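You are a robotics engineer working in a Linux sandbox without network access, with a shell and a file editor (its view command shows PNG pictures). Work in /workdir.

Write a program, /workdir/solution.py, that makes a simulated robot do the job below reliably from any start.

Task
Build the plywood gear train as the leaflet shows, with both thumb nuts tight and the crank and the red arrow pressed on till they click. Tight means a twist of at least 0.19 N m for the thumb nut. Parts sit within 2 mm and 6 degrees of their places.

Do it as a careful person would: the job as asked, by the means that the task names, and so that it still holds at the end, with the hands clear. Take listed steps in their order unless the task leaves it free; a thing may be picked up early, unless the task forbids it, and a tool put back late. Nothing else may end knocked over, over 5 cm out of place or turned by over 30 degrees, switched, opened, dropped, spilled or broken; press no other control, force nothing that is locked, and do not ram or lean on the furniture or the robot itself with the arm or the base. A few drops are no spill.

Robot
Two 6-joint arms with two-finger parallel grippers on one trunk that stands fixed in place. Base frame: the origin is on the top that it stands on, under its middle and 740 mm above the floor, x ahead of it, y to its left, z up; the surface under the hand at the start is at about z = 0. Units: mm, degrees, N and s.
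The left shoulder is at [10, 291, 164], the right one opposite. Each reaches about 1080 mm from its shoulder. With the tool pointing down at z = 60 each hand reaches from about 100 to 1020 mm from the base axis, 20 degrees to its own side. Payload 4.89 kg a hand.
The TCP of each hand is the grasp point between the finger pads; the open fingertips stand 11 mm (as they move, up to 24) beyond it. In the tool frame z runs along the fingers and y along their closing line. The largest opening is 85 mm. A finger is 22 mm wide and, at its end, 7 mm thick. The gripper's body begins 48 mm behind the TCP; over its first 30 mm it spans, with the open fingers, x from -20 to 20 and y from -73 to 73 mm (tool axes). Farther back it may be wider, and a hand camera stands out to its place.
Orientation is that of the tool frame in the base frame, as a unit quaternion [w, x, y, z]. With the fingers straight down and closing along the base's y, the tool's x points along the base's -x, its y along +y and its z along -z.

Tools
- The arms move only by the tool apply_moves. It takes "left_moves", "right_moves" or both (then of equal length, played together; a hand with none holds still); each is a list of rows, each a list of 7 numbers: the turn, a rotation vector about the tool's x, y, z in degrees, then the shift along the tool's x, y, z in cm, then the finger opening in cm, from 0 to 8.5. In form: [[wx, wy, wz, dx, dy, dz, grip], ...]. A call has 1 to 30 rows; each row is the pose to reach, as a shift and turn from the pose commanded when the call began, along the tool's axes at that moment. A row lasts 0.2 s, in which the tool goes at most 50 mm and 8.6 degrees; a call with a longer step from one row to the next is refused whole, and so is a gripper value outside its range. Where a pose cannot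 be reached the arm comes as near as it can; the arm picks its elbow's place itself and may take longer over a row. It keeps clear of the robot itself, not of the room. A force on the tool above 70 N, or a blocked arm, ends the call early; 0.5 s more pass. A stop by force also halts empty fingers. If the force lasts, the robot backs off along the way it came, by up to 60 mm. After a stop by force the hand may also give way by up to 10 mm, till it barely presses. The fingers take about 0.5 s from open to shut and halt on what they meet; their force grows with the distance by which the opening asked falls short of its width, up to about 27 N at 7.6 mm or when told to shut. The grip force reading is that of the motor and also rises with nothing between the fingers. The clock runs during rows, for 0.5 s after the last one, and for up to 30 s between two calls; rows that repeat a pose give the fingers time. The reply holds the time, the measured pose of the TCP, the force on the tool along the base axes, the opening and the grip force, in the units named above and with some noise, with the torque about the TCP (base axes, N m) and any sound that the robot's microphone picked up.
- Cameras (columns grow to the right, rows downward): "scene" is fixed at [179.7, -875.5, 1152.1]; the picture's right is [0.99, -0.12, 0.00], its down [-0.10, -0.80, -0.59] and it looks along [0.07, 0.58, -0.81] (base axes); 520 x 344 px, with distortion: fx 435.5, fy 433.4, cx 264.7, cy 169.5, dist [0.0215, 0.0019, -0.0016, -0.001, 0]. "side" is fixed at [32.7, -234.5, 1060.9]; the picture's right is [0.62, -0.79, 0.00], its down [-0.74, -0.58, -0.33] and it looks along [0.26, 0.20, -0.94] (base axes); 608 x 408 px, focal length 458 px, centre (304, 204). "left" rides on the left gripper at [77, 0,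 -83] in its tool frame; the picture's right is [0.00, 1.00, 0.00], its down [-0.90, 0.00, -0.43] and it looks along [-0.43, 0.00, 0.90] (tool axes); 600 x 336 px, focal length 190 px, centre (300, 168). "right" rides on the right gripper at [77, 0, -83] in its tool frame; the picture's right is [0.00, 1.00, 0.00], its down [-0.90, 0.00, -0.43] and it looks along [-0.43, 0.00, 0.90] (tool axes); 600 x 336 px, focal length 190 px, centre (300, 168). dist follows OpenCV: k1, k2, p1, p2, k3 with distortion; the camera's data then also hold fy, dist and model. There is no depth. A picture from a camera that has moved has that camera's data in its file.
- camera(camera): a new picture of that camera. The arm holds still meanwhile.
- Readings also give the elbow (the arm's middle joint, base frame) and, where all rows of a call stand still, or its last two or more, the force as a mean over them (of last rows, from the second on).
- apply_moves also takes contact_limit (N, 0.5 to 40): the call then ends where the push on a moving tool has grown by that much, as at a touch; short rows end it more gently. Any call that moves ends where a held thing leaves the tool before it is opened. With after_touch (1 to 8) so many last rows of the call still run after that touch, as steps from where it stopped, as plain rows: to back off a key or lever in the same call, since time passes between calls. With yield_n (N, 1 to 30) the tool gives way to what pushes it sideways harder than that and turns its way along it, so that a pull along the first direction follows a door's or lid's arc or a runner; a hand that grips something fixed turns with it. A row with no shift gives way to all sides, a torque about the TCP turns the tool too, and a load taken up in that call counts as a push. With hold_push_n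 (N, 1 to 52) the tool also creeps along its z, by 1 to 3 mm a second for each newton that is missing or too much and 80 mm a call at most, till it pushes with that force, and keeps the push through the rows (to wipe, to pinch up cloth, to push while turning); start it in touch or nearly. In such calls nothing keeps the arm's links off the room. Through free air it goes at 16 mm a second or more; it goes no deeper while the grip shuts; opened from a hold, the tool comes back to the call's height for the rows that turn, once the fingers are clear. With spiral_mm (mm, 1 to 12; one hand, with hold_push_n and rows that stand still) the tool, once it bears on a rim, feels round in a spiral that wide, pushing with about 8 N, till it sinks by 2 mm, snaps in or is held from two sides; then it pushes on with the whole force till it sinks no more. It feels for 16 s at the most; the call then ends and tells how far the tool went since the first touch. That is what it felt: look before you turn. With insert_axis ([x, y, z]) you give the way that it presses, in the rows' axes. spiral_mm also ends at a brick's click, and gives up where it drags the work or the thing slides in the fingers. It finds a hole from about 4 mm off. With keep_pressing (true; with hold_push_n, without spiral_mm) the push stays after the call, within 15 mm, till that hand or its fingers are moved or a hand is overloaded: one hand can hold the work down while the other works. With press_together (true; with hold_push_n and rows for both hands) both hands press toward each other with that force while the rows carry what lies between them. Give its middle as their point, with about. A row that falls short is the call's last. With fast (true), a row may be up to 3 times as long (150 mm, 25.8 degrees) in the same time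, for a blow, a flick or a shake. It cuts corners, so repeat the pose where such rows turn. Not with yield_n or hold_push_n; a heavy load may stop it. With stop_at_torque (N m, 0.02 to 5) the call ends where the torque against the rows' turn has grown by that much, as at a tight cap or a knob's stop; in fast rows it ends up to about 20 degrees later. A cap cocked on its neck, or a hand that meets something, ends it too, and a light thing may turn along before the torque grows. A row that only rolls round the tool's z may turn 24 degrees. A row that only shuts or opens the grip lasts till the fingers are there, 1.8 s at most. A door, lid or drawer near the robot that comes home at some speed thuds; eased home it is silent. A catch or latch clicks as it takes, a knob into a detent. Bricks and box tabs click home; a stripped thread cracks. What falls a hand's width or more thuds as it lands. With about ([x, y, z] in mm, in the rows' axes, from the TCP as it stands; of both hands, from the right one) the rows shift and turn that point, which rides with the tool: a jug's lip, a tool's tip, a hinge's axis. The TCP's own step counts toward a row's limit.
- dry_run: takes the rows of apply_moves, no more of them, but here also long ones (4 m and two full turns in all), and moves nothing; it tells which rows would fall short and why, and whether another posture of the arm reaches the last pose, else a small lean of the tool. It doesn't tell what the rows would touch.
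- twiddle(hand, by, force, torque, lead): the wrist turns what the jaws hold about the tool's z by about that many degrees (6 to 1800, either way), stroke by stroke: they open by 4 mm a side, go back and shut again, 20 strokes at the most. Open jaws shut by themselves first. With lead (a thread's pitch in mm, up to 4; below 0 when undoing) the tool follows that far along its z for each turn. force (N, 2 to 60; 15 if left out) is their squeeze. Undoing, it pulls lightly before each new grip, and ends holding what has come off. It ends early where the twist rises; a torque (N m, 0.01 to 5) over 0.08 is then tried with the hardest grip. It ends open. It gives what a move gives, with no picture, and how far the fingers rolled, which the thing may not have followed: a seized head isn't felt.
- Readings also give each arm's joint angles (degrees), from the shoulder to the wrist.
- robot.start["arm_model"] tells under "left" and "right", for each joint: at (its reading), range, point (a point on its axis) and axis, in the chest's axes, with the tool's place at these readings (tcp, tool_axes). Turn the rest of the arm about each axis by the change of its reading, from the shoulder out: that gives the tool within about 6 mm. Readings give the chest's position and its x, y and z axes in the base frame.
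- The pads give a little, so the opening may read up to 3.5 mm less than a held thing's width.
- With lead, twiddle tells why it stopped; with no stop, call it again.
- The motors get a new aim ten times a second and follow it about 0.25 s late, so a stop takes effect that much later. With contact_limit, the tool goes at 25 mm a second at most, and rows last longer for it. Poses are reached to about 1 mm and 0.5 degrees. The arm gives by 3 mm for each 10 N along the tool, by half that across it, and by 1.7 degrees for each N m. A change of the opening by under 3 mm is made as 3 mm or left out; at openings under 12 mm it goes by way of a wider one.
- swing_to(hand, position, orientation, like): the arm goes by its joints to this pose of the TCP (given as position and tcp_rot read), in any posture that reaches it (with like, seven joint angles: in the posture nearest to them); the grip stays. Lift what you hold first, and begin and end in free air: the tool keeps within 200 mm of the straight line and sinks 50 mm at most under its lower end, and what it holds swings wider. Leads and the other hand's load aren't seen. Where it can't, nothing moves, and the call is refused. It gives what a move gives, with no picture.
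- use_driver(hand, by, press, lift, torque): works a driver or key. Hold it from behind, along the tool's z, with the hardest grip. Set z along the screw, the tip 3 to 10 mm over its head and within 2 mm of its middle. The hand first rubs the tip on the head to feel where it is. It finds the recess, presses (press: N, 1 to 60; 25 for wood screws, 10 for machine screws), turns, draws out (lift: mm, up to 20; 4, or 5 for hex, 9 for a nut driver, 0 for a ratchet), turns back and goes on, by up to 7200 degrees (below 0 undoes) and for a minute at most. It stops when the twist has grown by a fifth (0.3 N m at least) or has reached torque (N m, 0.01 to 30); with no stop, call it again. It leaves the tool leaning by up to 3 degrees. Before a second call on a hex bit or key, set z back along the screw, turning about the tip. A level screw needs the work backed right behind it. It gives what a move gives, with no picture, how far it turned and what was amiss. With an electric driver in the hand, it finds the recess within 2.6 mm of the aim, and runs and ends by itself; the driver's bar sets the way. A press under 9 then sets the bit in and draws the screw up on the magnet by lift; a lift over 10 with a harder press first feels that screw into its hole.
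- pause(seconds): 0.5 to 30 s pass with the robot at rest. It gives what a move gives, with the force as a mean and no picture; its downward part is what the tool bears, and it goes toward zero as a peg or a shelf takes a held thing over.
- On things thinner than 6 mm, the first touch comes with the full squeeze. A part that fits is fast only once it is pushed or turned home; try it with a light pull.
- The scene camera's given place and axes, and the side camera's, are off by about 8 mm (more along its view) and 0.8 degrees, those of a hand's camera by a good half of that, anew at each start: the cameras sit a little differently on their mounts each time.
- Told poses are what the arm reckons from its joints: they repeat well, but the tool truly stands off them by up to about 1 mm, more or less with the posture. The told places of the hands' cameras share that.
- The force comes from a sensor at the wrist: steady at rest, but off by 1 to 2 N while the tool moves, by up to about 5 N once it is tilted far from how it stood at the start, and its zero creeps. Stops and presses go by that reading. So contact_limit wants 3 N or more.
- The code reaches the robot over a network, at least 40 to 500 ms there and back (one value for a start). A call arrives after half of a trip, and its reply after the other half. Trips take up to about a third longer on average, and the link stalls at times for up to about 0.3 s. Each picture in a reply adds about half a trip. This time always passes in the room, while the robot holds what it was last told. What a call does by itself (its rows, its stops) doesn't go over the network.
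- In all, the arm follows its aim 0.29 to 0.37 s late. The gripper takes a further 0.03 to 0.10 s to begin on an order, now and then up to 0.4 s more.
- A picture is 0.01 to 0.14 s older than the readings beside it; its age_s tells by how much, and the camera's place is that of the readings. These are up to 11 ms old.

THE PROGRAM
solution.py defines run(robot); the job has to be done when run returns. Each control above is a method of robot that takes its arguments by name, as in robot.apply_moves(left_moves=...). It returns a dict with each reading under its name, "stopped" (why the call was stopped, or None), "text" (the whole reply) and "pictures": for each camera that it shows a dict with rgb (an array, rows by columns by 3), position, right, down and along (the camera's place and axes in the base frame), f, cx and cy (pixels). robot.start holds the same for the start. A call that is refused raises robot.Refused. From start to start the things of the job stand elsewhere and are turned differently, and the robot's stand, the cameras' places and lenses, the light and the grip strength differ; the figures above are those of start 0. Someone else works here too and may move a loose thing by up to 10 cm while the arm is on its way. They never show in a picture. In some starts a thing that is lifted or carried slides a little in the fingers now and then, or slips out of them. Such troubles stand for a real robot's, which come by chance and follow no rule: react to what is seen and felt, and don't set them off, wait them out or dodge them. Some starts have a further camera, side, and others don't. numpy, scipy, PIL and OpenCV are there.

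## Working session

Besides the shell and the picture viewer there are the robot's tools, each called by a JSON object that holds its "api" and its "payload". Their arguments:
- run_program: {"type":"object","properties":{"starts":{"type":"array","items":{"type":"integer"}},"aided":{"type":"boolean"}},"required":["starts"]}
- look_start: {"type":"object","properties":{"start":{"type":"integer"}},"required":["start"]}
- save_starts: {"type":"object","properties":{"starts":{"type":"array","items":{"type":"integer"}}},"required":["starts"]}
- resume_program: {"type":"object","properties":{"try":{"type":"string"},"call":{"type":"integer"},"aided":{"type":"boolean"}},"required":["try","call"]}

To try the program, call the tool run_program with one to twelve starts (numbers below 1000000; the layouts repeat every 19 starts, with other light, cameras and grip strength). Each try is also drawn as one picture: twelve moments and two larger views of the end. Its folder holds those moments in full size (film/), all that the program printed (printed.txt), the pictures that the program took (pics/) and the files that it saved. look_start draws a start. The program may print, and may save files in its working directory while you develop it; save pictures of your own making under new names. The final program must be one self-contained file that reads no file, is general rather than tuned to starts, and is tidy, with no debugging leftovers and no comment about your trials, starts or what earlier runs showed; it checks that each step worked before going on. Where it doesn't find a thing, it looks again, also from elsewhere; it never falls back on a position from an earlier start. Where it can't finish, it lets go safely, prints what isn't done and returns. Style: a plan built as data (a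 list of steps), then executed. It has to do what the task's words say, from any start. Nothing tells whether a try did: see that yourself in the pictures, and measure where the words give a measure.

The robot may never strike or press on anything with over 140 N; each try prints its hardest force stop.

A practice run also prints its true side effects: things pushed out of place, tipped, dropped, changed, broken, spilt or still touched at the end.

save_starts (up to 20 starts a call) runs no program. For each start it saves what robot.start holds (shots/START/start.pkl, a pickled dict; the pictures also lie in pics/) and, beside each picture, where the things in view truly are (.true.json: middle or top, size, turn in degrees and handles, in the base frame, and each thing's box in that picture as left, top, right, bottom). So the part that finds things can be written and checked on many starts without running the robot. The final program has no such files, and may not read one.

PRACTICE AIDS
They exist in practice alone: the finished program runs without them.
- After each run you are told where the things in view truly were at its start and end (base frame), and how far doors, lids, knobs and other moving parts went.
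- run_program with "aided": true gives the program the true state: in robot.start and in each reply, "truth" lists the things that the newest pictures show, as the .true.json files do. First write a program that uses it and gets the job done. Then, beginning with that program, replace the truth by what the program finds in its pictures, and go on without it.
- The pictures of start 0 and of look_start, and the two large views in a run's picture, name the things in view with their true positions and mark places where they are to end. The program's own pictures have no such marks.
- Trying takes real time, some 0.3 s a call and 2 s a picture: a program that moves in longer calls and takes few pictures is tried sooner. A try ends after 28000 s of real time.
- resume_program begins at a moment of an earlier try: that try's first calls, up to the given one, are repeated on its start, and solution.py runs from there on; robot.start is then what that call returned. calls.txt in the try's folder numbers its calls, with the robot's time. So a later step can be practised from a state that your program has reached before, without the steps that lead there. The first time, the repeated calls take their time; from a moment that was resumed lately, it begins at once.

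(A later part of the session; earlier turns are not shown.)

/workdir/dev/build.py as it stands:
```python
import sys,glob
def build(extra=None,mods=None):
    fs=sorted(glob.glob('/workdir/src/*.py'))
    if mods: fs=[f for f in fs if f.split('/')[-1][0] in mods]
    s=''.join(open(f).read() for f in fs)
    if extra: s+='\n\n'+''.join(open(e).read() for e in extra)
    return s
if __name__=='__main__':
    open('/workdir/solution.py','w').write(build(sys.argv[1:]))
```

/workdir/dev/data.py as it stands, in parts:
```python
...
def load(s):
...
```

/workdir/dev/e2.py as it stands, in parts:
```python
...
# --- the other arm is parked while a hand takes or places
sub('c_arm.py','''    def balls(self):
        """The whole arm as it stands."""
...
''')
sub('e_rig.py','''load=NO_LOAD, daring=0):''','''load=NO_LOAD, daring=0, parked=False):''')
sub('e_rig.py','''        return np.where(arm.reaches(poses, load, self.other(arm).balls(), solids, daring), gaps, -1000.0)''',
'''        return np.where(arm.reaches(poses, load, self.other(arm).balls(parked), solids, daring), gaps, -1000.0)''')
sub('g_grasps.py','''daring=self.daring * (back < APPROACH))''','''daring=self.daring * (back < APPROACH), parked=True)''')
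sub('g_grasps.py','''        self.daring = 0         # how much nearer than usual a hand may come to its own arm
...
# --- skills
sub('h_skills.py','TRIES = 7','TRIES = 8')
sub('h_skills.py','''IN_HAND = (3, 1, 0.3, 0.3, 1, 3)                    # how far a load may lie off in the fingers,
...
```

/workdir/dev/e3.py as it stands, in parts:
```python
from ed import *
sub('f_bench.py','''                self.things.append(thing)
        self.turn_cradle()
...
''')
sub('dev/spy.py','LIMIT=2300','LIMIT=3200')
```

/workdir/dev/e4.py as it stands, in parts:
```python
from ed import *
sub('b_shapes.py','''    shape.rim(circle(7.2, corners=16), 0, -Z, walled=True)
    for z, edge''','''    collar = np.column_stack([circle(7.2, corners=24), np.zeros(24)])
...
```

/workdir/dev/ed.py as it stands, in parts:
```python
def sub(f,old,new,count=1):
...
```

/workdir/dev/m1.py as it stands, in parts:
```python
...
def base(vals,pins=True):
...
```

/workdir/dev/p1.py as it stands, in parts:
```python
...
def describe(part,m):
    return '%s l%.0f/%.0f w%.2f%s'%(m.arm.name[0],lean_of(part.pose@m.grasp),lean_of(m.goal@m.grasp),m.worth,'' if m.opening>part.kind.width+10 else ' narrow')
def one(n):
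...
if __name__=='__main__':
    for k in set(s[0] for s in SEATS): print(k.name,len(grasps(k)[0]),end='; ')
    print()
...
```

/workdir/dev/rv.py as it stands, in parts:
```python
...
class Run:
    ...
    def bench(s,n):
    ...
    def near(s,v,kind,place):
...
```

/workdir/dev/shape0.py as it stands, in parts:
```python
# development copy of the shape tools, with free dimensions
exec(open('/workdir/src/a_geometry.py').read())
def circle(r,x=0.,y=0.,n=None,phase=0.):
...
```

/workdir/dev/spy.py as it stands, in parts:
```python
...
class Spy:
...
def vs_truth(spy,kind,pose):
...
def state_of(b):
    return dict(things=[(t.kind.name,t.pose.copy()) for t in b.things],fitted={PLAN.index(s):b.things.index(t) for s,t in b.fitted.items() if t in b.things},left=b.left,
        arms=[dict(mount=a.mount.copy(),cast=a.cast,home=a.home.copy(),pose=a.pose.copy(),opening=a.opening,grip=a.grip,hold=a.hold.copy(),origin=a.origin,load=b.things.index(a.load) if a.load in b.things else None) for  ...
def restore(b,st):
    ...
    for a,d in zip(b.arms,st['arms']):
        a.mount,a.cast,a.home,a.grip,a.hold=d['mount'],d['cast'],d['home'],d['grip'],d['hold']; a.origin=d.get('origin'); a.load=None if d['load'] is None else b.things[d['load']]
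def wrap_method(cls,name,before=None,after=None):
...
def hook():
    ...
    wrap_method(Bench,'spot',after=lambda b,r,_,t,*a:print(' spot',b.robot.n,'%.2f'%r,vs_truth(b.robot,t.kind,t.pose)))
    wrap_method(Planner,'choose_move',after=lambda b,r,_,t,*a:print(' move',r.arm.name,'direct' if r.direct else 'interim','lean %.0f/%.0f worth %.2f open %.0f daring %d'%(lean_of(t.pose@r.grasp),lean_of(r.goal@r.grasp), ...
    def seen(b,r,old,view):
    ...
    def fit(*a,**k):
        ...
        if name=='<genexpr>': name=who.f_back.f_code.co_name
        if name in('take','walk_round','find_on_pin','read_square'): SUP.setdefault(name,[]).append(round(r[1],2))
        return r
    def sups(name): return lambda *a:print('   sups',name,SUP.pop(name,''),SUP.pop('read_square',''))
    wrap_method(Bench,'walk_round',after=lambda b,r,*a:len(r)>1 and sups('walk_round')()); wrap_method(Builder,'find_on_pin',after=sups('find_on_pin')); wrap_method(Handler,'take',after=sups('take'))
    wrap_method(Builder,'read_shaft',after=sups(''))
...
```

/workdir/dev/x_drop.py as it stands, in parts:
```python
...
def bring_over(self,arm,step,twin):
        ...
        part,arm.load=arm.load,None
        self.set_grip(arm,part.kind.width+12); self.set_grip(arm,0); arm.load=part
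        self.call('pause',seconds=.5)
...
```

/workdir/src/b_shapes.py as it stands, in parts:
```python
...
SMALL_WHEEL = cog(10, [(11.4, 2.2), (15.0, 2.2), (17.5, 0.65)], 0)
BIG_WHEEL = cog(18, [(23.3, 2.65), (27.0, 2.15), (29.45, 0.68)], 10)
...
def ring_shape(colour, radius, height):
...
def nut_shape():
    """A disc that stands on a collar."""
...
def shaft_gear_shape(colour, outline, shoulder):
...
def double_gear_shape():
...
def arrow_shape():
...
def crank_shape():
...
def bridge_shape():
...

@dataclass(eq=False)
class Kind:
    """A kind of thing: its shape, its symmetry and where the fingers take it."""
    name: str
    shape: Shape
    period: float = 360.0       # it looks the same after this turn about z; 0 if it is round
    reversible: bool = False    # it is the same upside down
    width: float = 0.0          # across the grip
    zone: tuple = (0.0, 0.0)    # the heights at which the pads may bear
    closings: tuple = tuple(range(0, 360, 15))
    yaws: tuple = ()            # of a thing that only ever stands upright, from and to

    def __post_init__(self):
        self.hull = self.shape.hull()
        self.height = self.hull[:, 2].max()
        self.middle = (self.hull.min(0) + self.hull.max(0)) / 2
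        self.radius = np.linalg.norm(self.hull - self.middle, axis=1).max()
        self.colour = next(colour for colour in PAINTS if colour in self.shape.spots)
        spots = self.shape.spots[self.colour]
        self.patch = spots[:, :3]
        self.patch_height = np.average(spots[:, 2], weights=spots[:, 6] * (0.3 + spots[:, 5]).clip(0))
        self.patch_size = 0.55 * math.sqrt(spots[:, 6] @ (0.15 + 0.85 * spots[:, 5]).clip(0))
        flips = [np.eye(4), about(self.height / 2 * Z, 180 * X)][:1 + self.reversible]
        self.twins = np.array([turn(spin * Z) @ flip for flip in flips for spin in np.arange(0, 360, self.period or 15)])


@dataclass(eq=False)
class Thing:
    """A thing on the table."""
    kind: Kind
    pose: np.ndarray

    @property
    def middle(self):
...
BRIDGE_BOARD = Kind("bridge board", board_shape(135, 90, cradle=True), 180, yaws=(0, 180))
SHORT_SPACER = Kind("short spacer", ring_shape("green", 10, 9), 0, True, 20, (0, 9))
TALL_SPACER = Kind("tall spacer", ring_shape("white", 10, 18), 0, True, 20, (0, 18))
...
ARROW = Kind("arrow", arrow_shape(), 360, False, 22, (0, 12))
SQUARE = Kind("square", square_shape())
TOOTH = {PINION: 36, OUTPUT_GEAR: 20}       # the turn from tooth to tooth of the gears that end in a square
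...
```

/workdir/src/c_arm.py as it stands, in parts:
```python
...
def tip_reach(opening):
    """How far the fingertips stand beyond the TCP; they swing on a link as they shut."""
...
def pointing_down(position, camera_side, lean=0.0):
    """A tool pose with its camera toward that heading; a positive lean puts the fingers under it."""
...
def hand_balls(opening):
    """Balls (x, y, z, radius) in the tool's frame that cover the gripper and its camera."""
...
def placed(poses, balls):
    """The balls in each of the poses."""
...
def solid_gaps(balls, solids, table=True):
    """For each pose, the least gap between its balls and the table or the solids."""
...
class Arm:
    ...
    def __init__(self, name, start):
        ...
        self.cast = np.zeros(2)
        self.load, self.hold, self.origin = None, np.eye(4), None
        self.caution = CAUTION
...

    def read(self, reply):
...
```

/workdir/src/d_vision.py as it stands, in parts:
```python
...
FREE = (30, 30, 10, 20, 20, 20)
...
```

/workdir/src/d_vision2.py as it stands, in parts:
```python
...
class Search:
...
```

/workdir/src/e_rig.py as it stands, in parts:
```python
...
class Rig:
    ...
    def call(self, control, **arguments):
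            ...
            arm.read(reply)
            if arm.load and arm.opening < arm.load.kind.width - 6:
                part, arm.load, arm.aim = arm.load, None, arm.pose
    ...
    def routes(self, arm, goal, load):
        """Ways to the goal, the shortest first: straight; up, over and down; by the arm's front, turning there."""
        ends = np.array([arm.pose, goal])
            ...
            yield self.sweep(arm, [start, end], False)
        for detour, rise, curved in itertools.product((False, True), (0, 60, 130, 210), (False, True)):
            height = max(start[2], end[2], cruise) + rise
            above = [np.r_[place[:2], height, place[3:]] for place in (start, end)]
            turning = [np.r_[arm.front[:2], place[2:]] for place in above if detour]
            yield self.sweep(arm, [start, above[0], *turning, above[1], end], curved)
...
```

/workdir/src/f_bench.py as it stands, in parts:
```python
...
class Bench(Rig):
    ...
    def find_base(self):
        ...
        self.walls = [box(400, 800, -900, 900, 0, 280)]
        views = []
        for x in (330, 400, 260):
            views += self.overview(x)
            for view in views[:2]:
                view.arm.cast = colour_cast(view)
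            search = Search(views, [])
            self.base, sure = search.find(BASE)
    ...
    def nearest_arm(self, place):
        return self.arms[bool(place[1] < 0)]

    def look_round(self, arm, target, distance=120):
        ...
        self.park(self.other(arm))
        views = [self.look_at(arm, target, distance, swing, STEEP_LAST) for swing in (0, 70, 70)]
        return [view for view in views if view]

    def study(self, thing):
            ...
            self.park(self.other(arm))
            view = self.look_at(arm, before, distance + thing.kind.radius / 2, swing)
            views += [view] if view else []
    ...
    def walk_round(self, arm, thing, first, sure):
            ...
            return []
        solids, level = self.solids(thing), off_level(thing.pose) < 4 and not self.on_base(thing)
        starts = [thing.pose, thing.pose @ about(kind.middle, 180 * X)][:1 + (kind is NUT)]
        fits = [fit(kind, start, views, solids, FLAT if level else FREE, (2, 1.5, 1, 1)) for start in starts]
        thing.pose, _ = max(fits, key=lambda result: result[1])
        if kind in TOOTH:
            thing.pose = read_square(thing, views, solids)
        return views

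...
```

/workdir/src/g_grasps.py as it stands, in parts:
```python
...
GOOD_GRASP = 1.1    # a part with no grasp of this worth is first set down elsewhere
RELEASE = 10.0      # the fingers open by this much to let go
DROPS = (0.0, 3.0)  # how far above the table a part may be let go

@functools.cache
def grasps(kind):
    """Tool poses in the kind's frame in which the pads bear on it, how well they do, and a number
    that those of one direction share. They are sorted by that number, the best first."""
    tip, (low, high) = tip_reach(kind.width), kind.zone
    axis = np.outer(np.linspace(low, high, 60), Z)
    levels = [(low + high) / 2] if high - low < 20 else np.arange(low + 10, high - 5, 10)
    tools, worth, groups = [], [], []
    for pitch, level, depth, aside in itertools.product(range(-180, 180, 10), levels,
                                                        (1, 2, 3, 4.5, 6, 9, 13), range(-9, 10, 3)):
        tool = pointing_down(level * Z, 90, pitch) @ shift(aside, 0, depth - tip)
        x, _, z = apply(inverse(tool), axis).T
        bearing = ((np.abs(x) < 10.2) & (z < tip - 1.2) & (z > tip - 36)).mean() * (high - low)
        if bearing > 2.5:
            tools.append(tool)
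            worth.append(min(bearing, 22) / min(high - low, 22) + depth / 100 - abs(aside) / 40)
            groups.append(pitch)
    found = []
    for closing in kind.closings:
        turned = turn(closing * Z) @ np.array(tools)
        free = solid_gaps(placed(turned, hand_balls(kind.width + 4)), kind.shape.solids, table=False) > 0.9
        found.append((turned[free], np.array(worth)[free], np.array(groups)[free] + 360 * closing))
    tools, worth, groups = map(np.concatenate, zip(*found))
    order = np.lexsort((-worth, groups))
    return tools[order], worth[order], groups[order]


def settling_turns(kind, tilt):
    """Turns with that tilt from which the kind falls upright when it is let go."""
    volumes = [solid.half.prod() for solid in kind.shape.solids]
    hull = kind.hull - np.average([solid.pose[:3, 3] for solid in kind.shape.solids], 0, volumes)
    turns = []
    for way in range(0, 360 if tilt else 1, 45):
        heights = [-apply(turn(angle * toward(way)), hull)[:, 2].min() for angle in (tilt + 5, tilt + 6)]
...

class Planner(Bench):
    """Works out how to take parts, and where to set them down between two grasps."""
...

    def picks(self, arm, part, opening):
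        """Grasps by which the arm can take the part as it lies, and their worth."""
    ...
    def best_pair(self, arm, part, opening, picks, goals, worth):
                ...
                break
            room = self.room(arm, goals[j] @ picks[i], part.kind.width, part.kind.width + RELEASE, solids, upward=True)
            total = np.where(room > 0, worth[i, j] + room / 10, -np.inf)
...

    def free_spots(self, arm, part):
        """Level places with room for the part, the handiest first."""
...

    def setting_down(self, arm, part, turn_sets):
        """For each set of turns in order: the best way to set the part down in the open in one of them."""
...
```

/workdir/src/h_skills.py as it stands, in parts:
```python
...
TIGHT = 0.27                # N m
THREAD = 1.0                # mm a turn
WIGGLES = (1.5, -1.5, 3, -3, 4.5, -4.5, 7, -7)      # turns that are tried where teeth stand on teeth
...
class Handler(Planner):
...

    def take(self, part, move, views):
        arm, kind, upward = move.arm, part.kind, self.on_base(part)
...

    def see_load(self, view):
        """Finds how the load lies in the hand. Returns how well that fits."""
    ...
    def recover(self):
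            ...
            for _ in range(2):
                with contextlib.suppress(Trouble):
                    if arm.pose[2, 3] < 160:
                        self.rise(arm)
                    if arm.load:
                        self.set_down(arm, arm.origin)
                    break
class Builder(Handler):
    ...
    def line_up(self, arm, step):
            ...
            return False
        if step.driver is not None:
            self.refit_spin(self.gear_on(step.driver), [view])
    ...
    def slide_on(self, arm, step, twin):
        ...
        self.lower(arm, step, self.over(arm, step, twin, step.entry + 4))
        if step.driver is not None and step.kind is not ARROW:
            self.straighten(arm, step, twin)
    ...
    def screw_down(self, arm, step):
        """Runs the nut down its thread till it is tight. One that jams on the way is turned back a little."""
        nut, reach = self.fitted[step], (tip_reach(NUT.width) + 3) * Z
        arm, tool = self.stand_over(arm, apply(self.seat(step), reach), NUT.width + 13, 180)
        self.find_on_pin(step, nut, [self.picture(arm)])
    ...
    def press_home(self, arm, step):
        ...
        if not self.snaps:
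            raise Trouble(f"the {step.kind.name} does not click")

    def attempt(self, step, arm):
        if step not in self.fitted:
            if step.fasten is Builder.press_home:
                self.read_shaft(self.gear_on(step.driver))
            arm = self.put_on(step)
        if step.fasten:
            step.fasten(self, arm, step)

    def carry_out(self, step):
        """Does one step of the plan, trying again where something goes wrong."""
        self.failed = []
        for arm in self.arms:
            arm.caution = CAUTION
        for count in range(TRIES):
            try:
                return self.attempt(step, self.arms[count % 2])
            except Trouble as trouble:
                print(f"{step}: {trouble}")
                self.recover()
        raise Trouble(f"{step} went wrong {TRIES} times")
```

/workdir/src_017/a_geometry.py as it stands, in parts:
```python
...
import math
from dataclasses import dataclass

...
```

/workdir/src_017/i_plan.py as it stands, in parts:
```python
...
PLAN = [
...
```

```bash
cd /workdir && for s in 57 61 64 67 69 73; do echo "#### $s"; grep -n 'TROUBLE\|DROP\|=== step\|^END\|Stopped' runs/018_start$s/log.txt | cut -c1-150 | tail -14; done
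```

```text
#### 57
263:=== step 7 the pillar sleeve on the second post call 256 clock 557.5
289:=== step 8 the bridge plate on the sleeves call 277 clock 601.2
318:=== step 9 the thumb nut tight on the first post call 300 clock 652.5
360:=== step 10 the thumb nut tight on the second post call 334 clock 875.3
371:TROUBLE #348 there is no clear way for the right hand
383:TROUBLE #362 there is no clear way for the right hand
395:TROUBLE #376 there is no clear way for the right hand
407:TROUBLE #390 there is no clear way for the right hand
419:TROUBLE #404 there is no clear way for the right hand
431:TROUBLE #418 there is no clear way for the right hand
443:TROUBLE #432 there is no clear way for the right hand
455:TROUBLE #446 there is no clear way for the right hand
458:Stopped, because the thumb nut tight on the second post went wrong 8 times. Not done: the thumb nut tight on the second post; the arrow pressed on
461:END clock 1107.5 cpu 129 MB 347
#### 61
252:=== step 5 the output gear on the fourth axle call 255 clock 496.3
286:=== step 6 the pillar sleeve on the first post call 287 clock 557.5
314:=== step 7 the pillar sleeve on the second post call 310 clock 611.8
326:DROP the pillar sleeve on the second post 20 at 321
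329:TROUBLE #324 the pillar sleeve slipped out of the fingers
341:TROUBLE #338 neither hand can take the pillar sleeve where it lies
352:TROUBLE #351 neither hand can take the pillar sleeve where it lies
363:TROUBLE #364 neither hand can take the pillar sleeve where it lies
374:TROUBLE #377 neither hand can take the pillar sleeve where it lies
385:TROUBLE #390 neither hand can take the pillar sleeve where it lies
396:TROUBLE #403 neither hand can take the pillar sleeve where it lies
407:TROUBLE #416 neither hand can take the pillar sleeve where it lies
410:Stopped, because the pillar sleeve on the second post went wrong 8 times. Not done: the pillar sleeve on the second post; the bridge plate on the 
412:END clock 801.0 cpu 94 MB 351
#### 64
174:=== step 4 the double gear on the third axle call 184 clock 395.1
203:=== step 5 the output gear on the fourth axle call 207 clock 438.7
259:=== step 6 the pillar sleeve on the first post call 259 clock 565.5
286:=== step 7 the pillar sleeve on the second post call 281 clock 613.2
296:TROUBLE #294 the pillar sleeve is no longer where it was
329:TROUBLE #360 the pillar sleeve is no longer where it was
362:TROUBLE #426 the pillar sleeve is no longer where it was
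396:TROUBLE #493 the pillar sleeve is no longer where it was
429:TROUBLE #559 the pillar sleeve is no longer where it was
462:TROUBLE #625 the pillar sleeve is no longer where it was
496:TROUBLE #692 the pillar sleeve is no longer where it was
529:TROUBLE #758 the pillar sleeve is no longer where it was
531:Stopped, because the pillar sleeve on the second post went wrong 8 times. Not done: the pillar sleeve on the second post; the bridge plate on the 
533:END clock 1790.4 cpu 391 MB 346
#### 67
49:=== step 0 the short spacer on the third axle call 74 clock 138.0
88:=== step 1 the tall spacer on the fourth axle call 110 clock 251.0
100:TROUBLE #121 the tall spacer slipped out of the fingers
114:TROUBLE #138 neither hand can take the tall spacer where it lies
125:TROUBLE #151 neither hand can take the tall spacer where it lies
136:TROUBLE #164 neither hand can take the tall spacer where it lies
147:TROUBLE #177 neither hand can take the tall spacer where it lies
158:TROUBLE #190 neither hand can take the tall spacer where it lies
169:TROUBLE #203 neither hand can take the tall spacer where it lies
180:TROUBLE #216 neither hand can take the tall spacer where it lies
183:Stopped, because the tall spacer on the fourth axle went wrong 8 times. Not done: the tall spacer on the fourth axle; the drive pinion on the firs
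185:END clock 432.0 cpu 55 MB 290
#### 69
293:=== step 7 the pillar sleeve on the second post call 290 clock 516.1
319:=== step 8 the bridge plate on the sleeves call 311 clock 552.9
346:=== step 9 the thumb nut tight on the first post call 333 clock 595.2
412:=== step 10 the thumb nut tight on the second post call 426 clock 885.6
420:TROUBLE #434 the thumb nut seems to have moved
478:TROUBLE #493 the thumb nut is not down on its seat
488:TROUBLE #504 neither hand can take the thumb nut where it lies
497:TROUBLE #514 neither hand can take the thumb nut where it lies
506:TROUBLE #524 neither hand can take the thumb nut where it lies
516:TROUBLE #535 neither hand can take the thumb nut where it lies
534:TROUBLE #558 neither hand can take the thumb nut where it lies
543:TROUBLE #568 neither hand can take the thumb nut where it lies
546:Stopped, because the thumb nut tight on the second post went wrong 8 times. Not done: the thumb nut tight on the second post; the arrow pressed on
548:END clock 1143.4 cpu 102 MB 347
#### 73
470:TROUBLE #454 the thumb nut slipped out of the fingers
517:=== step 11 the arrow pressed on the output gear call 494 clock 1296.1
556:=== step 12 the crank pressed on the drive pinion call 530 clock 1361.8
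578:DROP the crank pressed on the drive pinion 25 at 554
581:TROUBLE #557 the crank slipped out of the fingers
604:TROUBLE #586 neither hand can take the crank where it lies
625:TROUBLE #612 neither hand can take the crank where it lies
646:TROUBLE #638 neither hand can take the crank where it lies
667:TROUBLE #664 neither hand can take the crank where it lies
688:TROUBLE #690 neither hand can take the crank where it lies
709:TROUBLE #716 neither hand can take the crank where it lies
730:TROUBLE #742 neither hand can take the crank where it lies
733:Stopped, because the crank pressed on the drive pinion went wrong 8 times. Not done: the crank pressed on the drive pinion.
736:END clock 1890.9 cpu 98 MB 352
```

```bash
cd /workdir && cp -r src src_018 && cat > dev/e30.py <<'EOF'
from ed import *
# handles
sub('b_shapes.py','''@dataclass(eq=False)
class Kind:
    """A kind of thing: its shape, its symmetry and where the fingers take it."""
    name: str
    shape: Shape
    period: float = 360.0       # it looks the same after this turn about z; 0 if it is round
    reversible: bool = False    # it is the same upside down
    width: float = 0.0          # across the grip
    zone: tuple = (0.0, 0.0)    # the heights at which the pads may bear
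    closings: tuple = tuple(range(0, 360, 15))
    yaws: tuple = ()            # of a thing that only ever stands upright, from and to
''','''@dataclass(eq=False)
class Handle:
    """A place to take a thing by: the fingers close on the z axis of its frame."""
    width: float
    zone: tuple                             # the heights at which the pads may bear
    closings: range = range(0, 360, 15)     # the headings along which they may close
    frame: np.ndarray = field(default_factory=lambda: np.eye(4))


def faces(z0, z1, radius, x=0.0, y=0.0):
    """A handle across two flat faces."""
    return Handle(z1 - z0, (-radius, radius), range(90, 360, 180), shift(x, y, (z0 + z1) / 2) @ turn(90 * X))


def ring_handles(radius, height):
    return Handle(2 * radius, (0, height)), faces(0, height, radius - 1)


SMALL_RIM = Handle(33.7, (0, 6), range(18, 360, 36))
BIG_RIM = (Handle(58.2, (0, 6), range(0, 360, 20)), *(faces(0, 6, 4, *23 * toward(a)[:2]) for a in range(0, 360, 45)))


@dataclass(eq=False)
class Kind:
    """A kind of thing: its shape, its symmetry and where the fingers take it."""
    name: str
    shape: Shape
    period: float = 360.0       # it looks the same after this turn about z; 0 if it is round
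    reversible: bool = False    # it is the same upside down
    handles: tuple = ()         # it is fitted by the first; the others serve to get it out of an awkward place
    yaws: tuple = ()            # of a thing that only ever stands upright, from and to
''')
sub('a_geometry.py','import dataclass','import dataclass, field')
between('b_shapes.py','SHORT_SPACER = Kind','SQUARE = Kind','''SHORT_SPACER = Kind("short spacer", ring_shape("green", 10, 9), 0, True, ring_handles(10, 9))
TALL_SPACER = Kind("tall spacer", ring_shape("white", 10, 18), 0, True, ring_handles(10, 18))
SLEEVE = Kind("pillar sleeve", ring_shape("black", 9, 36), 0, True, ring_handles(9, 36))
NUT = Kind("thumb nut", nut_shape(), 0, False, (Handle(25.4, (3, 11.5)), faces(0, 12, 6.5)))
PINION = Kind("drive pinion", shaft_gear_shape("yellow", SMALL_WHEEL, 58), 180, False,
              (Handle(14, (8, 56)), SMALL_RIM, Handle(8, (59, 68), range(0, 360, 90))))
OUTPUT_GEAR = Kind("output gear", shaft_gear_shape("blue", BIG_WHEEL, 40), 180, False,
                   (Handle(14, (8, 38)), *BIG_RIM, Handle(8, (41, 50), range(0, 360, 90))))
DOUBLE_GEAR = Kind("double gear", double_gear_shape(), 180, False,
                   (Handle(33.7, (9, 15), SMALL_RIM.closings), *BIG_RIM, faces(0, 15, 11)))
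BRIDGE = Kind("bridge plate", bridge_shape(), 180, True,
              tuple(Handle(22.2, (0, 6), range(90, 360, 180), shift(x, 0, 0)) for x in (0, -20, 20, -38, 38, -88, 88)))
CRANK = Kind("crank", crank_shape(), 360, False,
             (*ring_handles(11, 12), Handle(12, (7, 21), frame=shift(0, -28, 0)), faces(0, 22, 5, y=-28)))
ARROW = Kind("arrow", arrow_shape(), 360, False, (*ring_handles(11, 12), faces(0, 6, 6, y=-23)))
''')
sub('c_arm.py','self.load, self.hold, self.origin = None, np.eye(4), None','''self.load, self.origin = None, None     # the part in the fingers, and the pose that it was taken from
        self.hold, self.span = np.eye(4), 0.0   # its pose in the tool's frame, and its width across the fingers''')
sub('e_rig.py','arm.opening < arm.load.kind.width - 6','arm.opening < max(arm.span - 6, 1.2)')
# routes
sub('e_rig.py','''        for detour, rise, curved in itertools.product((False, True), (0, 60, 130, 210), (False, True)):
            height = max(start[2], end[2], cruise) + rise
            above = [np.r_[place[:2], height, place[3:]] for place in (start, end)]
''','''        options = itertools.product((0, 350, 420), (False, True), (0, 60, 130, 210), (False, True))
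        for least, detour, rise, curved in options:
            height, above = max(start[2], end[2], cruise) + rise, []
            for place in (start, end):
                away = place[:2] - arm.root[:2]
                above.append(np.r_[arm.root[:2] + unit(away) * max(norm(away), least), height, place[3:]])
''')
sub('e_rig.py','''"""Ways to the goal, the shortest first: straight; up, over and down; by the arm's front, turning there."""''','''"""Ways to the goal, the shortest first: straight; up, over and down; by the arm's front, turning there;
        and the same at some distance from the arm's foot."""''')
# bench
sub('f_bench.py','''        views = [self.look_at(arm, target, distance, swing, STEEP_LAST) for swing in (0, 70, 70)]
        return [view for view in views if view]
''','''        views = []
        for swing in (0, 70, 70):
            tries = (self.look_at(arm, target, distance + more, swing, STEEP_LAST) for more in (0, 50, 110))
            views += itertools.islice(filter(None, tries), 1)
        return views
''')
sub('f_bench.py','''before, distance + thing.kind.radius / 2, swing)''','''before, distance + thing.kind.radius / 2, swing, STEEP_LAST if views else LEANS)''')
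sub('f_bench.py','''        solids, level = self.solids(thing), off_level(thing.pose) < 4 and not self.on_base(thing)
''','''        solids, level = self.solids(thing), off_level(thing.pose) < 4
''')
sub('f_bench.py','''        thing.pose, _ = max(fits, key=lambda result: result[1])
''','''        thing.pose, _ = max(fits, key=lambda result: result[1])
        if self.on_base(thing):
            thing.pose, _ = fit(kind, thing.pose, views, solids, FREE, (2, 1.5, 1, 1))
''')
# planner
between('g_grasps.py','@functools.cache\ndef grasps','def settling_turns','''@functools.cache
def grasps(kind, handle):
    """Tool poses in the kind's frame in which the pads bear on the handle, how well they do, and a number
    that those of one direction share. They are sorted by that number, the best first."""
    tip, (low, high) = tip_reach(handle.width), handle.zone
    axis = np.outer(np.linspace(low, high, 60), Z)
    levels = [(low + high) / 2] if high - low < 24 else np.arange(low + 10, high - 5, 10)
    tools, worth, groups = [], [], []
    for pitch, level, depth, aside in itertools.product(range(-180, 180, 10), levels,
                                                        (1, 2, 3, 4.5, 6, 9, 13), range(-15, 16, 3)):
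        tool = pointing_down(level * Z, 90, pitch) @ shift(aside, 0, depth - tip)
        x, _, z = apply(inverse(tool), axis).T
        bearing = ((np.abs(x) < 10.2) & (z < tip - 1.2) & (z > tip - 36)).mean() * (high - low)
        if bearing > 2.5:
            tools.append(tool)
            worth.append(min(bearing, 22) / min(high - low, 22) + depth / 100 - abs(aside) / 40)
            groups.append(pitch)
    found = []
    for closing in handle.closings:
        turned = handle.frame @ turn(closing * Z) @ np.array(tools)
        free = solid_gaps(placed(turned, hand_balls(handle.width + 4)), kind.shape.solids, table=False) > 0.9
        found.append((turned[free], np.array(worth)[free], np.array(groups)[free] + 360 * closing))
    tools, worth, groups = map(np.concatenate, zip(*found))
    order = np.lexsort((-worth, groups))
    return tools[order], worth[order], groups[order]


def ranks(groups):
    """The place of each of these sorted numbers among its equals."""
    return np.arange(len(groups)) - np.searchsorted(groups, groups)


''')
between('g_grasps.py','@dataclass\nclass Move','class Planner','''@dataclass
class Picks:
    """Grasps by which an arm can take a part by one handle, coming with the fingers that far open."""
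    arm: Arm
    width: float
    opening: float
    grasps: np.ndarray
    worth: np.ndarray


@dataclass
class Move:
    """A way to take a part and a pose to bring it to."""
    arm: Arm
    width: float
    opening: float
    grasp: np.ndarray
    goal: np.ndarray
    worth: float
    direct: bool = False    # whether the goal is the part's seat


''')
between('g_grasps.py','    def picks(self','    def free_spots','''    def picks(self, arm, part, thorough=False):
        """The ways for the arm to take the part as it lies, with the fingers wide open first.
        A thorough search tries every handle, every grasp and a still narrower opening."""
        solids = near(self.solids(part), part.middle, 450)
        floor = Search([], self.others(part)).floor(None, part.middle[None])[0]
        handles, slacks = (part.kind.handles, SLACKS) if thorough else (part.kind.handles[:1], SLACKS[:2])
        for slack, handle in itertools.product(slacks, handles):
            grasp, worth, groups = grasps(part.kind, handle)
            tools, opening = part.pose @ grasp, handle.width + slack
            tips = tools[:, 2, 3] + tools[:, 2, 2] * tip_reach(handle.width)
            tips -= np.abs(tools[:, 2, :2]) @ (11, handle.width / 2 + 7)
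            keep = np.flatnonzero((lean_of(tools) < 72) & (tips > floor + SPARE))
            keep = keep if thorough else keep[np.isin(ranks(groups[keep]), (0, 1, 3, 7))]
            for tool in self.failed:
                keep = keep[np.abs(tools[keep] - tool).max(1) @ (1, 1, 1, 0.01) > 0.35]
            room = np.zeros(len(tools))
            for some in np.array_split(keep, 1 + len(keep) // 1000):
                room[some] = self.room(arm, tools[some], handle.width, opening, solids, part.solids(), self.on_base(part))
            keep = np.flatnonzero(room)
            keep = keep[ranks(groups[keep]) < 4]
            if len(keep):
                worth = worth[keep] - (lean_of(tools[keep]) / 60) ** 2 + room[keep] / 10
                yield Picks(arm, handle.width, opening, grasp[keep], worth)

    def best_pair(self, part, picks, goals, worth):
        """The best of the picks and goals that go together, given the worth of each pair; or None."""
        solids, best = self.solids(part), None
        order = np.argsort(-worth, axis=None)[:min(3000, np.isfinite(worth).sum())]
        for first in range(0, len(order), 300):
            i, j = np.unravel_index(order[first:first + 300], worth.shape)
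            if best and worth[i[0], j[0]] + 0.6 < best.worth + 0.15:
                break
            room = self.room(picks.arm, goals[j] @ picks.grasps[i], picks.width, picks.width + RELEASE, solids, upward=True)
            total = np.where(room > 0, worth[i, j] + room / 10, -np.inf)
            k = total.argmax()
            if room[k] and (not best or total[k] > best.worth):
                best = Move(picks.arm, picks.width, picks.opening, picks.grasps[i[k]], goals[j[k]], total[k])
        return best

    def direct_move(self, arm, part, seat):
        """The best way to bring the part to its seat in one grasp, or None."""
        goals = seat @ part.kind.twins
        for picks in self.picks(arm, part):
            tools = goals[None, :, :3, :3] @ picks.grasps[:, None, :3, :3]
            lean, askew = lean_of(tools), np.abs(tools[..., 1] @ seat[:3, 0])
            worth = np.where(lean < 46, picks.worth[:, None] - (lean / 50) ** 2 - 0.4 * askew, -np.inf)
            move = self.best_pair(part, picks, goals, worth)
            if move:
                move.direct = True
                return move
        return None

''')
between('g_grasps.py','    def setting_down',None,'''    def setting_down(self, part, options, turn_sets):
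        """For each set of turns in order: the best way to set the part down in the open in one of them."""
        kind, search = part.kind, Search([], self.others(part))
        spots = self.free_spots(options[0].arm, part) if options else []
        for turns in turn_sets:
            for drop, picks, spot in itertools.product(DROPS, options, spots if len(turns) else ()):
                tools = turns[None] @ picks.grasps[:, None, :3, :3]
                lean, rolled = lean_of(tools), np.abs(tools[..., 2, 1])
                pairs = np.where((lean < 66) & (rolled < 0.4), picks.worth[:, None] - (lean / 60) ** 2, -np.inf)
                goals = shift(drop * Z) @ search.resting(kind, turns, kind.middle, spot[:2])
                move = self.best_pair(part, picks, goals, pairs)
                if move:
                    yield move
                    break

    def righting_move(self, part, options):
        """A way to set the part down upright, or so nearly that it settles upright; or None."""
        turn_sets = (settling_turns(part.kind, tilt) for tilt in (0, 15, 30, 45, 60, 68))
        return next(self.setting_down(part, list(options), turn_sets), None)

    def clearing_move(self, part, options):
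        """A way to set the part down in the open, as it lies or on its side, so that it can be righted;
        else any way to set it down in the open; or None."""
        lying, first = part.pose, None
        stances = [lying[None], turn(90 * X) @ part.kind.twins][:1 + (not part.kind.period)]
        turn_sets = ((turn(yaw * Z) @ stance)[:, :3, :3] for stance in stances for yaw in range(0, 360, 30))
        for move in self.setting_down(part, list(options), turn_sets):
            part.pose, first = move.goal, first or move
            helps = self.righting_move(part, self.picks(move.arm, part))
            part.pose = lying
            if helps:
                return move
        return first

    def best_move(self, part, seat):
        """The best way to bring the part to its seat, or else to a place from where it can be; or None."""
        arm, other = self.arms_by_distance(part.middle)
        direct = self.direct_move(arm, part, seat) or self.direct_move(other, part, seat)
        if direct and direct.worth > GOOD_GRASP:
            return direct
        interim = self.righting_move(part, self.picks(arm, part)) or self.righting_move(part, self.picks(other, part))
        if direct and not (interim and interim.worth > direct.worth):
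            return direct
        return interim or self.clearing_move(part, self.picks(arm, part))

    def freeing_move(self, part):
        """Any way, by any handle, to get the part out into the open; or None."""
        for arm in self.arms_by_distance(part.middle):
            options = sorted(self.picks(arm, part, True), key=lambda picks: picks.width - picks.opening - 20 * picks.worth.max())
            move = self.righting_move(part, options[:4]) or self.clearing_move(part, options)
            if move:
                return move
        return None

    def choose_move(self, part, seat):
        """The best move. Only where there is none may the hand go closer to its own arm, or take another handle."""
        for thorough, daring in (*itertools.product([False], (0, 3, 6, 9, 12)), (True, 0), (True, 9)):
            self.daring = daring
            move = self.freeing_move(part) if thorough else self.best_move(part, seat)
            if move:
                return move
        raise Trouble(f"neither hand can take the {part.kind.name} where it lies")
''')
sub('g_grasps.py','RELEASE = 10.0 ','SLACKS = (16, 8, 5)     # how much wider than a part the fingers are as they come\nRELEASE = 10.0 ')
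sub('f_bench.py','''        return self.arms[bool(place[1] < 0)]
''','''        return self.arms_by_distance(place)[0]

    def arms_by_distance(self, place):
        return self.arms[::-1] if place[1] < 0 else self.arms
''')
# skills
between('h_skills.py','    def take(self','    def see_load','''    def seize(self, part, move, views):
        """Brings the hand to the part, with a last look on the way, and shuts it."""
        arm, kind, upward = move.arm, part.kind, self.on_base(part)
        self.park(self.other(arm))
        self.set_grip(arm, move.opening)
        if not self.go(arm, backed(part.pose @ move.grasp, APPROACH, upward)):
            self.failed.append(part.pose @ move.grasp)
            raise Trouble(f"there is no clear way to the {kind.name}")
        view, solids = self.picture(arm), self.solids(part)
        pose, support = fit(kind, part.pose, [view], solids, FLAT)
        if support > 0.2 and norm(apply(pose, kind.middle) - part.middle) < 3.5:
            spread = FLAT if off_level(part.pose) < 4 else FREE
            part.pose, _ = fit(kind, pose, [view, view, *views], solids, spread, (1.5, 1, 1))
        elif len(self.failed) < 2:
            self.failed.append(part.pose @ move.grasp)
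            raise Trouble(f"the {kind.name} seems to have moved")
        tool = part.pose @ move.grasp
        self.feel(arm, tool, TOUCH, backed(tool, APPROACH - 10, upward))
        if norm(arm.pose[:3, 3] - tool[:3, 3]) < 3:
            self.set_grip(arm, 0)
        if arm.grip or not -4.5 < arm.opening - move.width < 2.5:
            self.failed.append(tool)
            self.set_grip(arm, move.opening)
            self.glide(arm, backed(tool, APPROACH, upward))
            raise Trouble(f"the fingers did not close on the {kind.name} as they should")
        arm.load, arm.origin, arm.span = part, part.pose, move.width
        arm.hold = inverse(arm.pose) @ part.pose
        arm.hold[1, 3] = inverse(move.grasp)[1, 3]

    def take(self, part, move, views):
        self.seize(part, move, views)
        self.glide(move.arm, backed(part.pose @ move.grasp, APPROACH, self.on_base(part)))

''')
sub('h_skills.py','part.kind.width + RELEASE','arm.span + RELEASE')
sub('h_skills.py','''                with contextlib.suppress(Trouble):
                    if arm.pose[2, 3] < 160:
''','''                with contextlib.suppress(Trouble):
                    if arm.load in self.fitted.values():
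                        self.release(arm)
                    if arm.pose[2, 3] < 160:
''')
sub('h_skills.py','if step.driver is not None and step.kind is not ARROW:','if step.driver is not None:')
sub('h_skills.py','''        nut, reach = self.fitted[step], (tip_reach(NUT.width) + 3) * Z
''','''        nut, width = self.fitted[step], NUT.handles[0].width
        reach = (tip_reach(width) + 3) * Z
''')
sub('h_skills.py','NUT.width','width',0)
sub('h_skills.py','''            raise Trouble(f"the {step.kind.name} does not click")
''','''            raise Trouble(f"the {step.kind.name} does not click")
        self.true_up()

    def true_up(self):
        """Sees to it that the arrow and the crank point as the leaflet shows. Either may turn the other."""
        pointers = [step for step in self.fitted if step.fasten is Builder.press_home]
        for _ in range(4):
            if not sum(map(self.point, pointers)):
                return
        raise Trouble("the arrow and the crank do not point the same way")

    def point(self, step):
        """Looks where a part on a square points, and turns it if it is off. Returns whether it was."""
        part, views = self.fitted[step], self.look_at_pin(step)
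        if not views or self.refit_base(views[-1]) < STILL_THERE:
            raise Trouble("the base is not to be seen well enough")
        self.refit_spin(part, views, range(-90, 91, 10))
        seat = self.seat(step, False)
        if abs(wrap(yaw_of(part.pose) - yaw_of(seat))) < ASKEW:
            return False
        for arm in self.arms_by_distance(part.middle):
            move = self.direct_move(arm, part, seat)
            if move:
                self.seize(part, move, views)
                self.straighten(arm, step, np.eye(4))
                self.release(arm)
                self.rise(arm)
                break
        return True
''')
sub('h_skills.py','THREAD = 1.0 ','ASKEW = 3.0                 # the arrow and the crank may point off by less than this\nTHREAD = 1.0 ')
sub('dev/spy.py',"('take','walk_round'","('seize','walk_round'")
sub('dev/spy.py',"wrap_method(Handler,'take',after=sups('take'))","wrap_method(Handler,'seize',after=sups('seize')); wrap_method(Builder,'point',after=lambda b,r,_,step:print(' point',b.robot.n,r,vs_truth(b.robot,step.kind,b.fitted[step].pose),'base yaw %.1f'%yaw_of(b.base.pose)))")
sub('dev/spy.py',"worth %.2f open %.0f daring %d'%(lean_of(t.pose@r.grasp),lean_of(r.goal@r.grasp),r.worth,r.opening,b.daring)","worth %.2f width %.0f open %.0f daring %d'%(lean_of(t.pose@r.grasp),lean_of(r.goal@r.grasp),r.worth,r.width,r.opening,b.daring)")
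sub('dev/spy.py',"origin=a.origin,","origin=a.origin,span=a.span,")
sub('dev/spy.py',"a.origin=d.get('origin');","a.origin=d.get('origin'); a.span=d.get('span',0);")
sub('dev/x_drop.py','part.kind.width+12','arm.span+12')
sub('dev/p1.py','part.kind.width+10','m.width+10')
sub('dev/p1.py','len(grasps(k)[0])','[len(grasps(k,h)[0]) for h in k.handles]')
EOF
cd dev && python e30.py && cd .. && export OMP_NUM_THREADS=1 OPENBLAS_NUM_THREADS=1 && cat > dev/u5.py <<'EOF'
exec(open('/workdir/dev/rv.py').read())
def show(b,part,m): return '%s %s lean %.0f/%.0f worth %.2f width %.0f open %.0f daring %d tilt %.0f'%(m.arm.name,'direct' if m.direct else 'interim',lean_of(part.pose@m.grasp),lean_of(m.goal@m.grasp),m.worth,m.width,m.opening,b.daring,tilt_of(m.goal))
for name,n,i in(('018_start61',338,7),('018_start67',138,1),('018_start73',586,12),('018_start69',504,10)):
    R=Run(name); n=max(k for k in R.meta if k<=n); b=R.bench(n); step=PLAN[i]; part=min(b.loose(step.kind),key=lambda t:norm(t.middle-b.base.middle)); t0=time.time()
    print(name,n,apply(inverse(b.base.pose),part.middle).round(),tilt_of(part.pose))
    try: print(show(b,part,b.choose_move(part,b.seat(step))))
    except Trouble as e: print(e)
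    print('%.0fs'%(time.time()-t0))
R=Run('018_start57'); n=max(k for k in R.meta if k<348); b=R.bench(n); step=PLAN[10]; part=b.loose(NUT)[0]
m=b.choose_move(part,b.seat(step)); arm=m.arm; arm.opening=m.opening; goal=backed(part.pose@m.grasp,APPROACH)
w=b.route(arm,goal); print('route',None if w is None else len(w))
EOF
python dev/u5.py
```

```text
018_start61 338 [100.  14.  38.] 0.0023941536361079528
left interim lean 0/0 worth 1.44 width 18 open 34 daring 0 tilt 0
10s
018_start67 138 [100. 135.  26.] 89.99635111160364
left interim lean 1/1 worth 1.89 width 18 open 34 daring 0 tilt 90
2s
018_start73 586 [-12. -82.  10.] 89.21439305139488
right interim lean 3/3 worth 2.25 width 12 open 28 daring 0 tilt 89
3s
018_start69 504 [111.  -0.  67.] 0.11525908375316257
right interim lean 0/0 worth 1.85 width 25 open 41 daring 0 tilt 0
7s
route 177
```

```bash
cd /workdir && export OMP_NUM_THREADS=1 OPENBLAS_NUM_THREADS=1 && time python dev/p1.py 2>&1 | cut -c1-600
```

```text
short spacer [44400, 4484]; output gear [49448, 30204, 1780, 1786, 1770, 1786, 1780, 1786, 1770, 1786, 1816]; drive pinion [135664, 15882, 1904]; pillar sleeve [162792, 4412]; thumb nut [42000, 4028]; bridge plate [1916, 2068, 2068, 1894, 1894, 1476, 1476]; double gear [2230, 30204, 522, 546, 540, 546, 522, 546, 540, 546, 3844]; tall spacer [53808, 4484]; arrow [20664, 4442, 1800]; crank [16320, 3652, 15616, 3464]; 
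0: output g l l20/20 w1.60; thumb nu r l20/20 w1.42; thumb nu via(r l60/30 w0.26 t90) via(r l30/46 w1.16 t15) r l0/0 w1.98; arrow via(r l60/60 w-0.65 t60) r l0/0 w1.47; 15s
1: short sp l l20/20 w1.17; double g l l36/30 w1.16; output g l l22/0 w2.10; arrow via(r l20/20 w1.33 t0) r l0/0 w1.47; 3s
2: short spacer MISSING; drive pi l l20/20 w2.06; arrow r l30/30 w0.31 narrow; 2s
3: output g l l21/10 w1.82; thumb nu r l20/20 w1.42; 2s
4: arrow r l10/10 w1.26; 2s
5: drive pi via(l l21/65 w0.90 t15) l l0/0 w2.33; pillar s l l0/0 w2.29; arrow r l10/10 w1.23; 3s
6: drive pi via(l l26/66 w0.42 narrow t15) l l0/0 w2.33; output g l l21/0 w2.14; thumb nu via(r l20/20 w1.15 t0) r l0/0 w1.98; thumb nu r l20/20 w1.42; 3s
7: short sp l l30/30 w0.81; drive pi l l20/20 w1.59; output g via(l l46/30 w1.19 t0) l l0/0 w2.31; pillar s r l20/20 w2.02; thumb nu r l20/20 w1.42; crank via(r l20/20 w1.33 t0) r l0/0 w1.44; arrow via(r l40/40 w0.17 t0) r l0/0 w1.47; 2s
8: short sp l l30/30 w0.81; double g l l20/20 w1.48; thumb nu via(r l20/10 w2.07 t30) r l0/0 w1.98; arrow r l10/10 w1.26; 6s
9: output g l l32/20 w1.68; thumb nu r l20/20 w1.42; thumb nu via(r l50/40 w0.07 t90) via(r l40/35 w1.35 t15) r l0/0 w1.98; 13s
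10: short sp l l30/30 w0.81; double g l l20/20 w1.71; 2s
11: tall spa l l20/20 w1.48; double g l l19/0 w2.14; output g l l19/10 w2.07; arrow via(r l20/20 w1.33 t0) r l0/0 w1.47; 2s
12: double g l l27/20 w1.62; thumb nu via(r l31/61 w0.12 t30) r l0/0 w1.98; crank r l10/10 w1.24; 2s
13: thumb nu via(r l60/30 w0.26 t90) via(r l40/36 w1.20 t15) r l0/0 w1.98; 11s
14: output g l l30/30 w1.72; thumb nu via(r l60/30 w0.26 t90) via(r l40/36 w1.20 t15) r l0/0 w1.98; arrow r l20/20 w1.67; 16s
15: drive pi via(l l51/50 w0.51 t0) l l0/0 w2.33; double g l l20/20 w1.48; thumb nu via(r l21/40 w0.73 t0) r l0/0 w1.98; arrow r l10/10 w1.15; 3s
16: tall spa via(l l10/10 w1.92 t0) l l0/0 w1.98; double g via(l l30/30 w1.37 t0) l l0/0 w2.24; 3s
17: short spacer MISSING; double g l l23/10 w1.61; thumb nu via(r l50/40 w-0.08 t90) via(r l20/65 w0.54 t45) r l0/0 w1.98; arrow via(r l30/30 w0.92 t0) r l0/0 w1.47; 11s
18: thumb nu r l20/20 w1.42; thumb nu r l30/30 w1.13; 2s
real	1m9.964s
user	1m55.590s
sys	0m0.837s
```

```bash
cd /workdir && python dev/mk.py && python -c "import ast;ast.parse(open('solution.py').read())"
```

```text
(no output)
```

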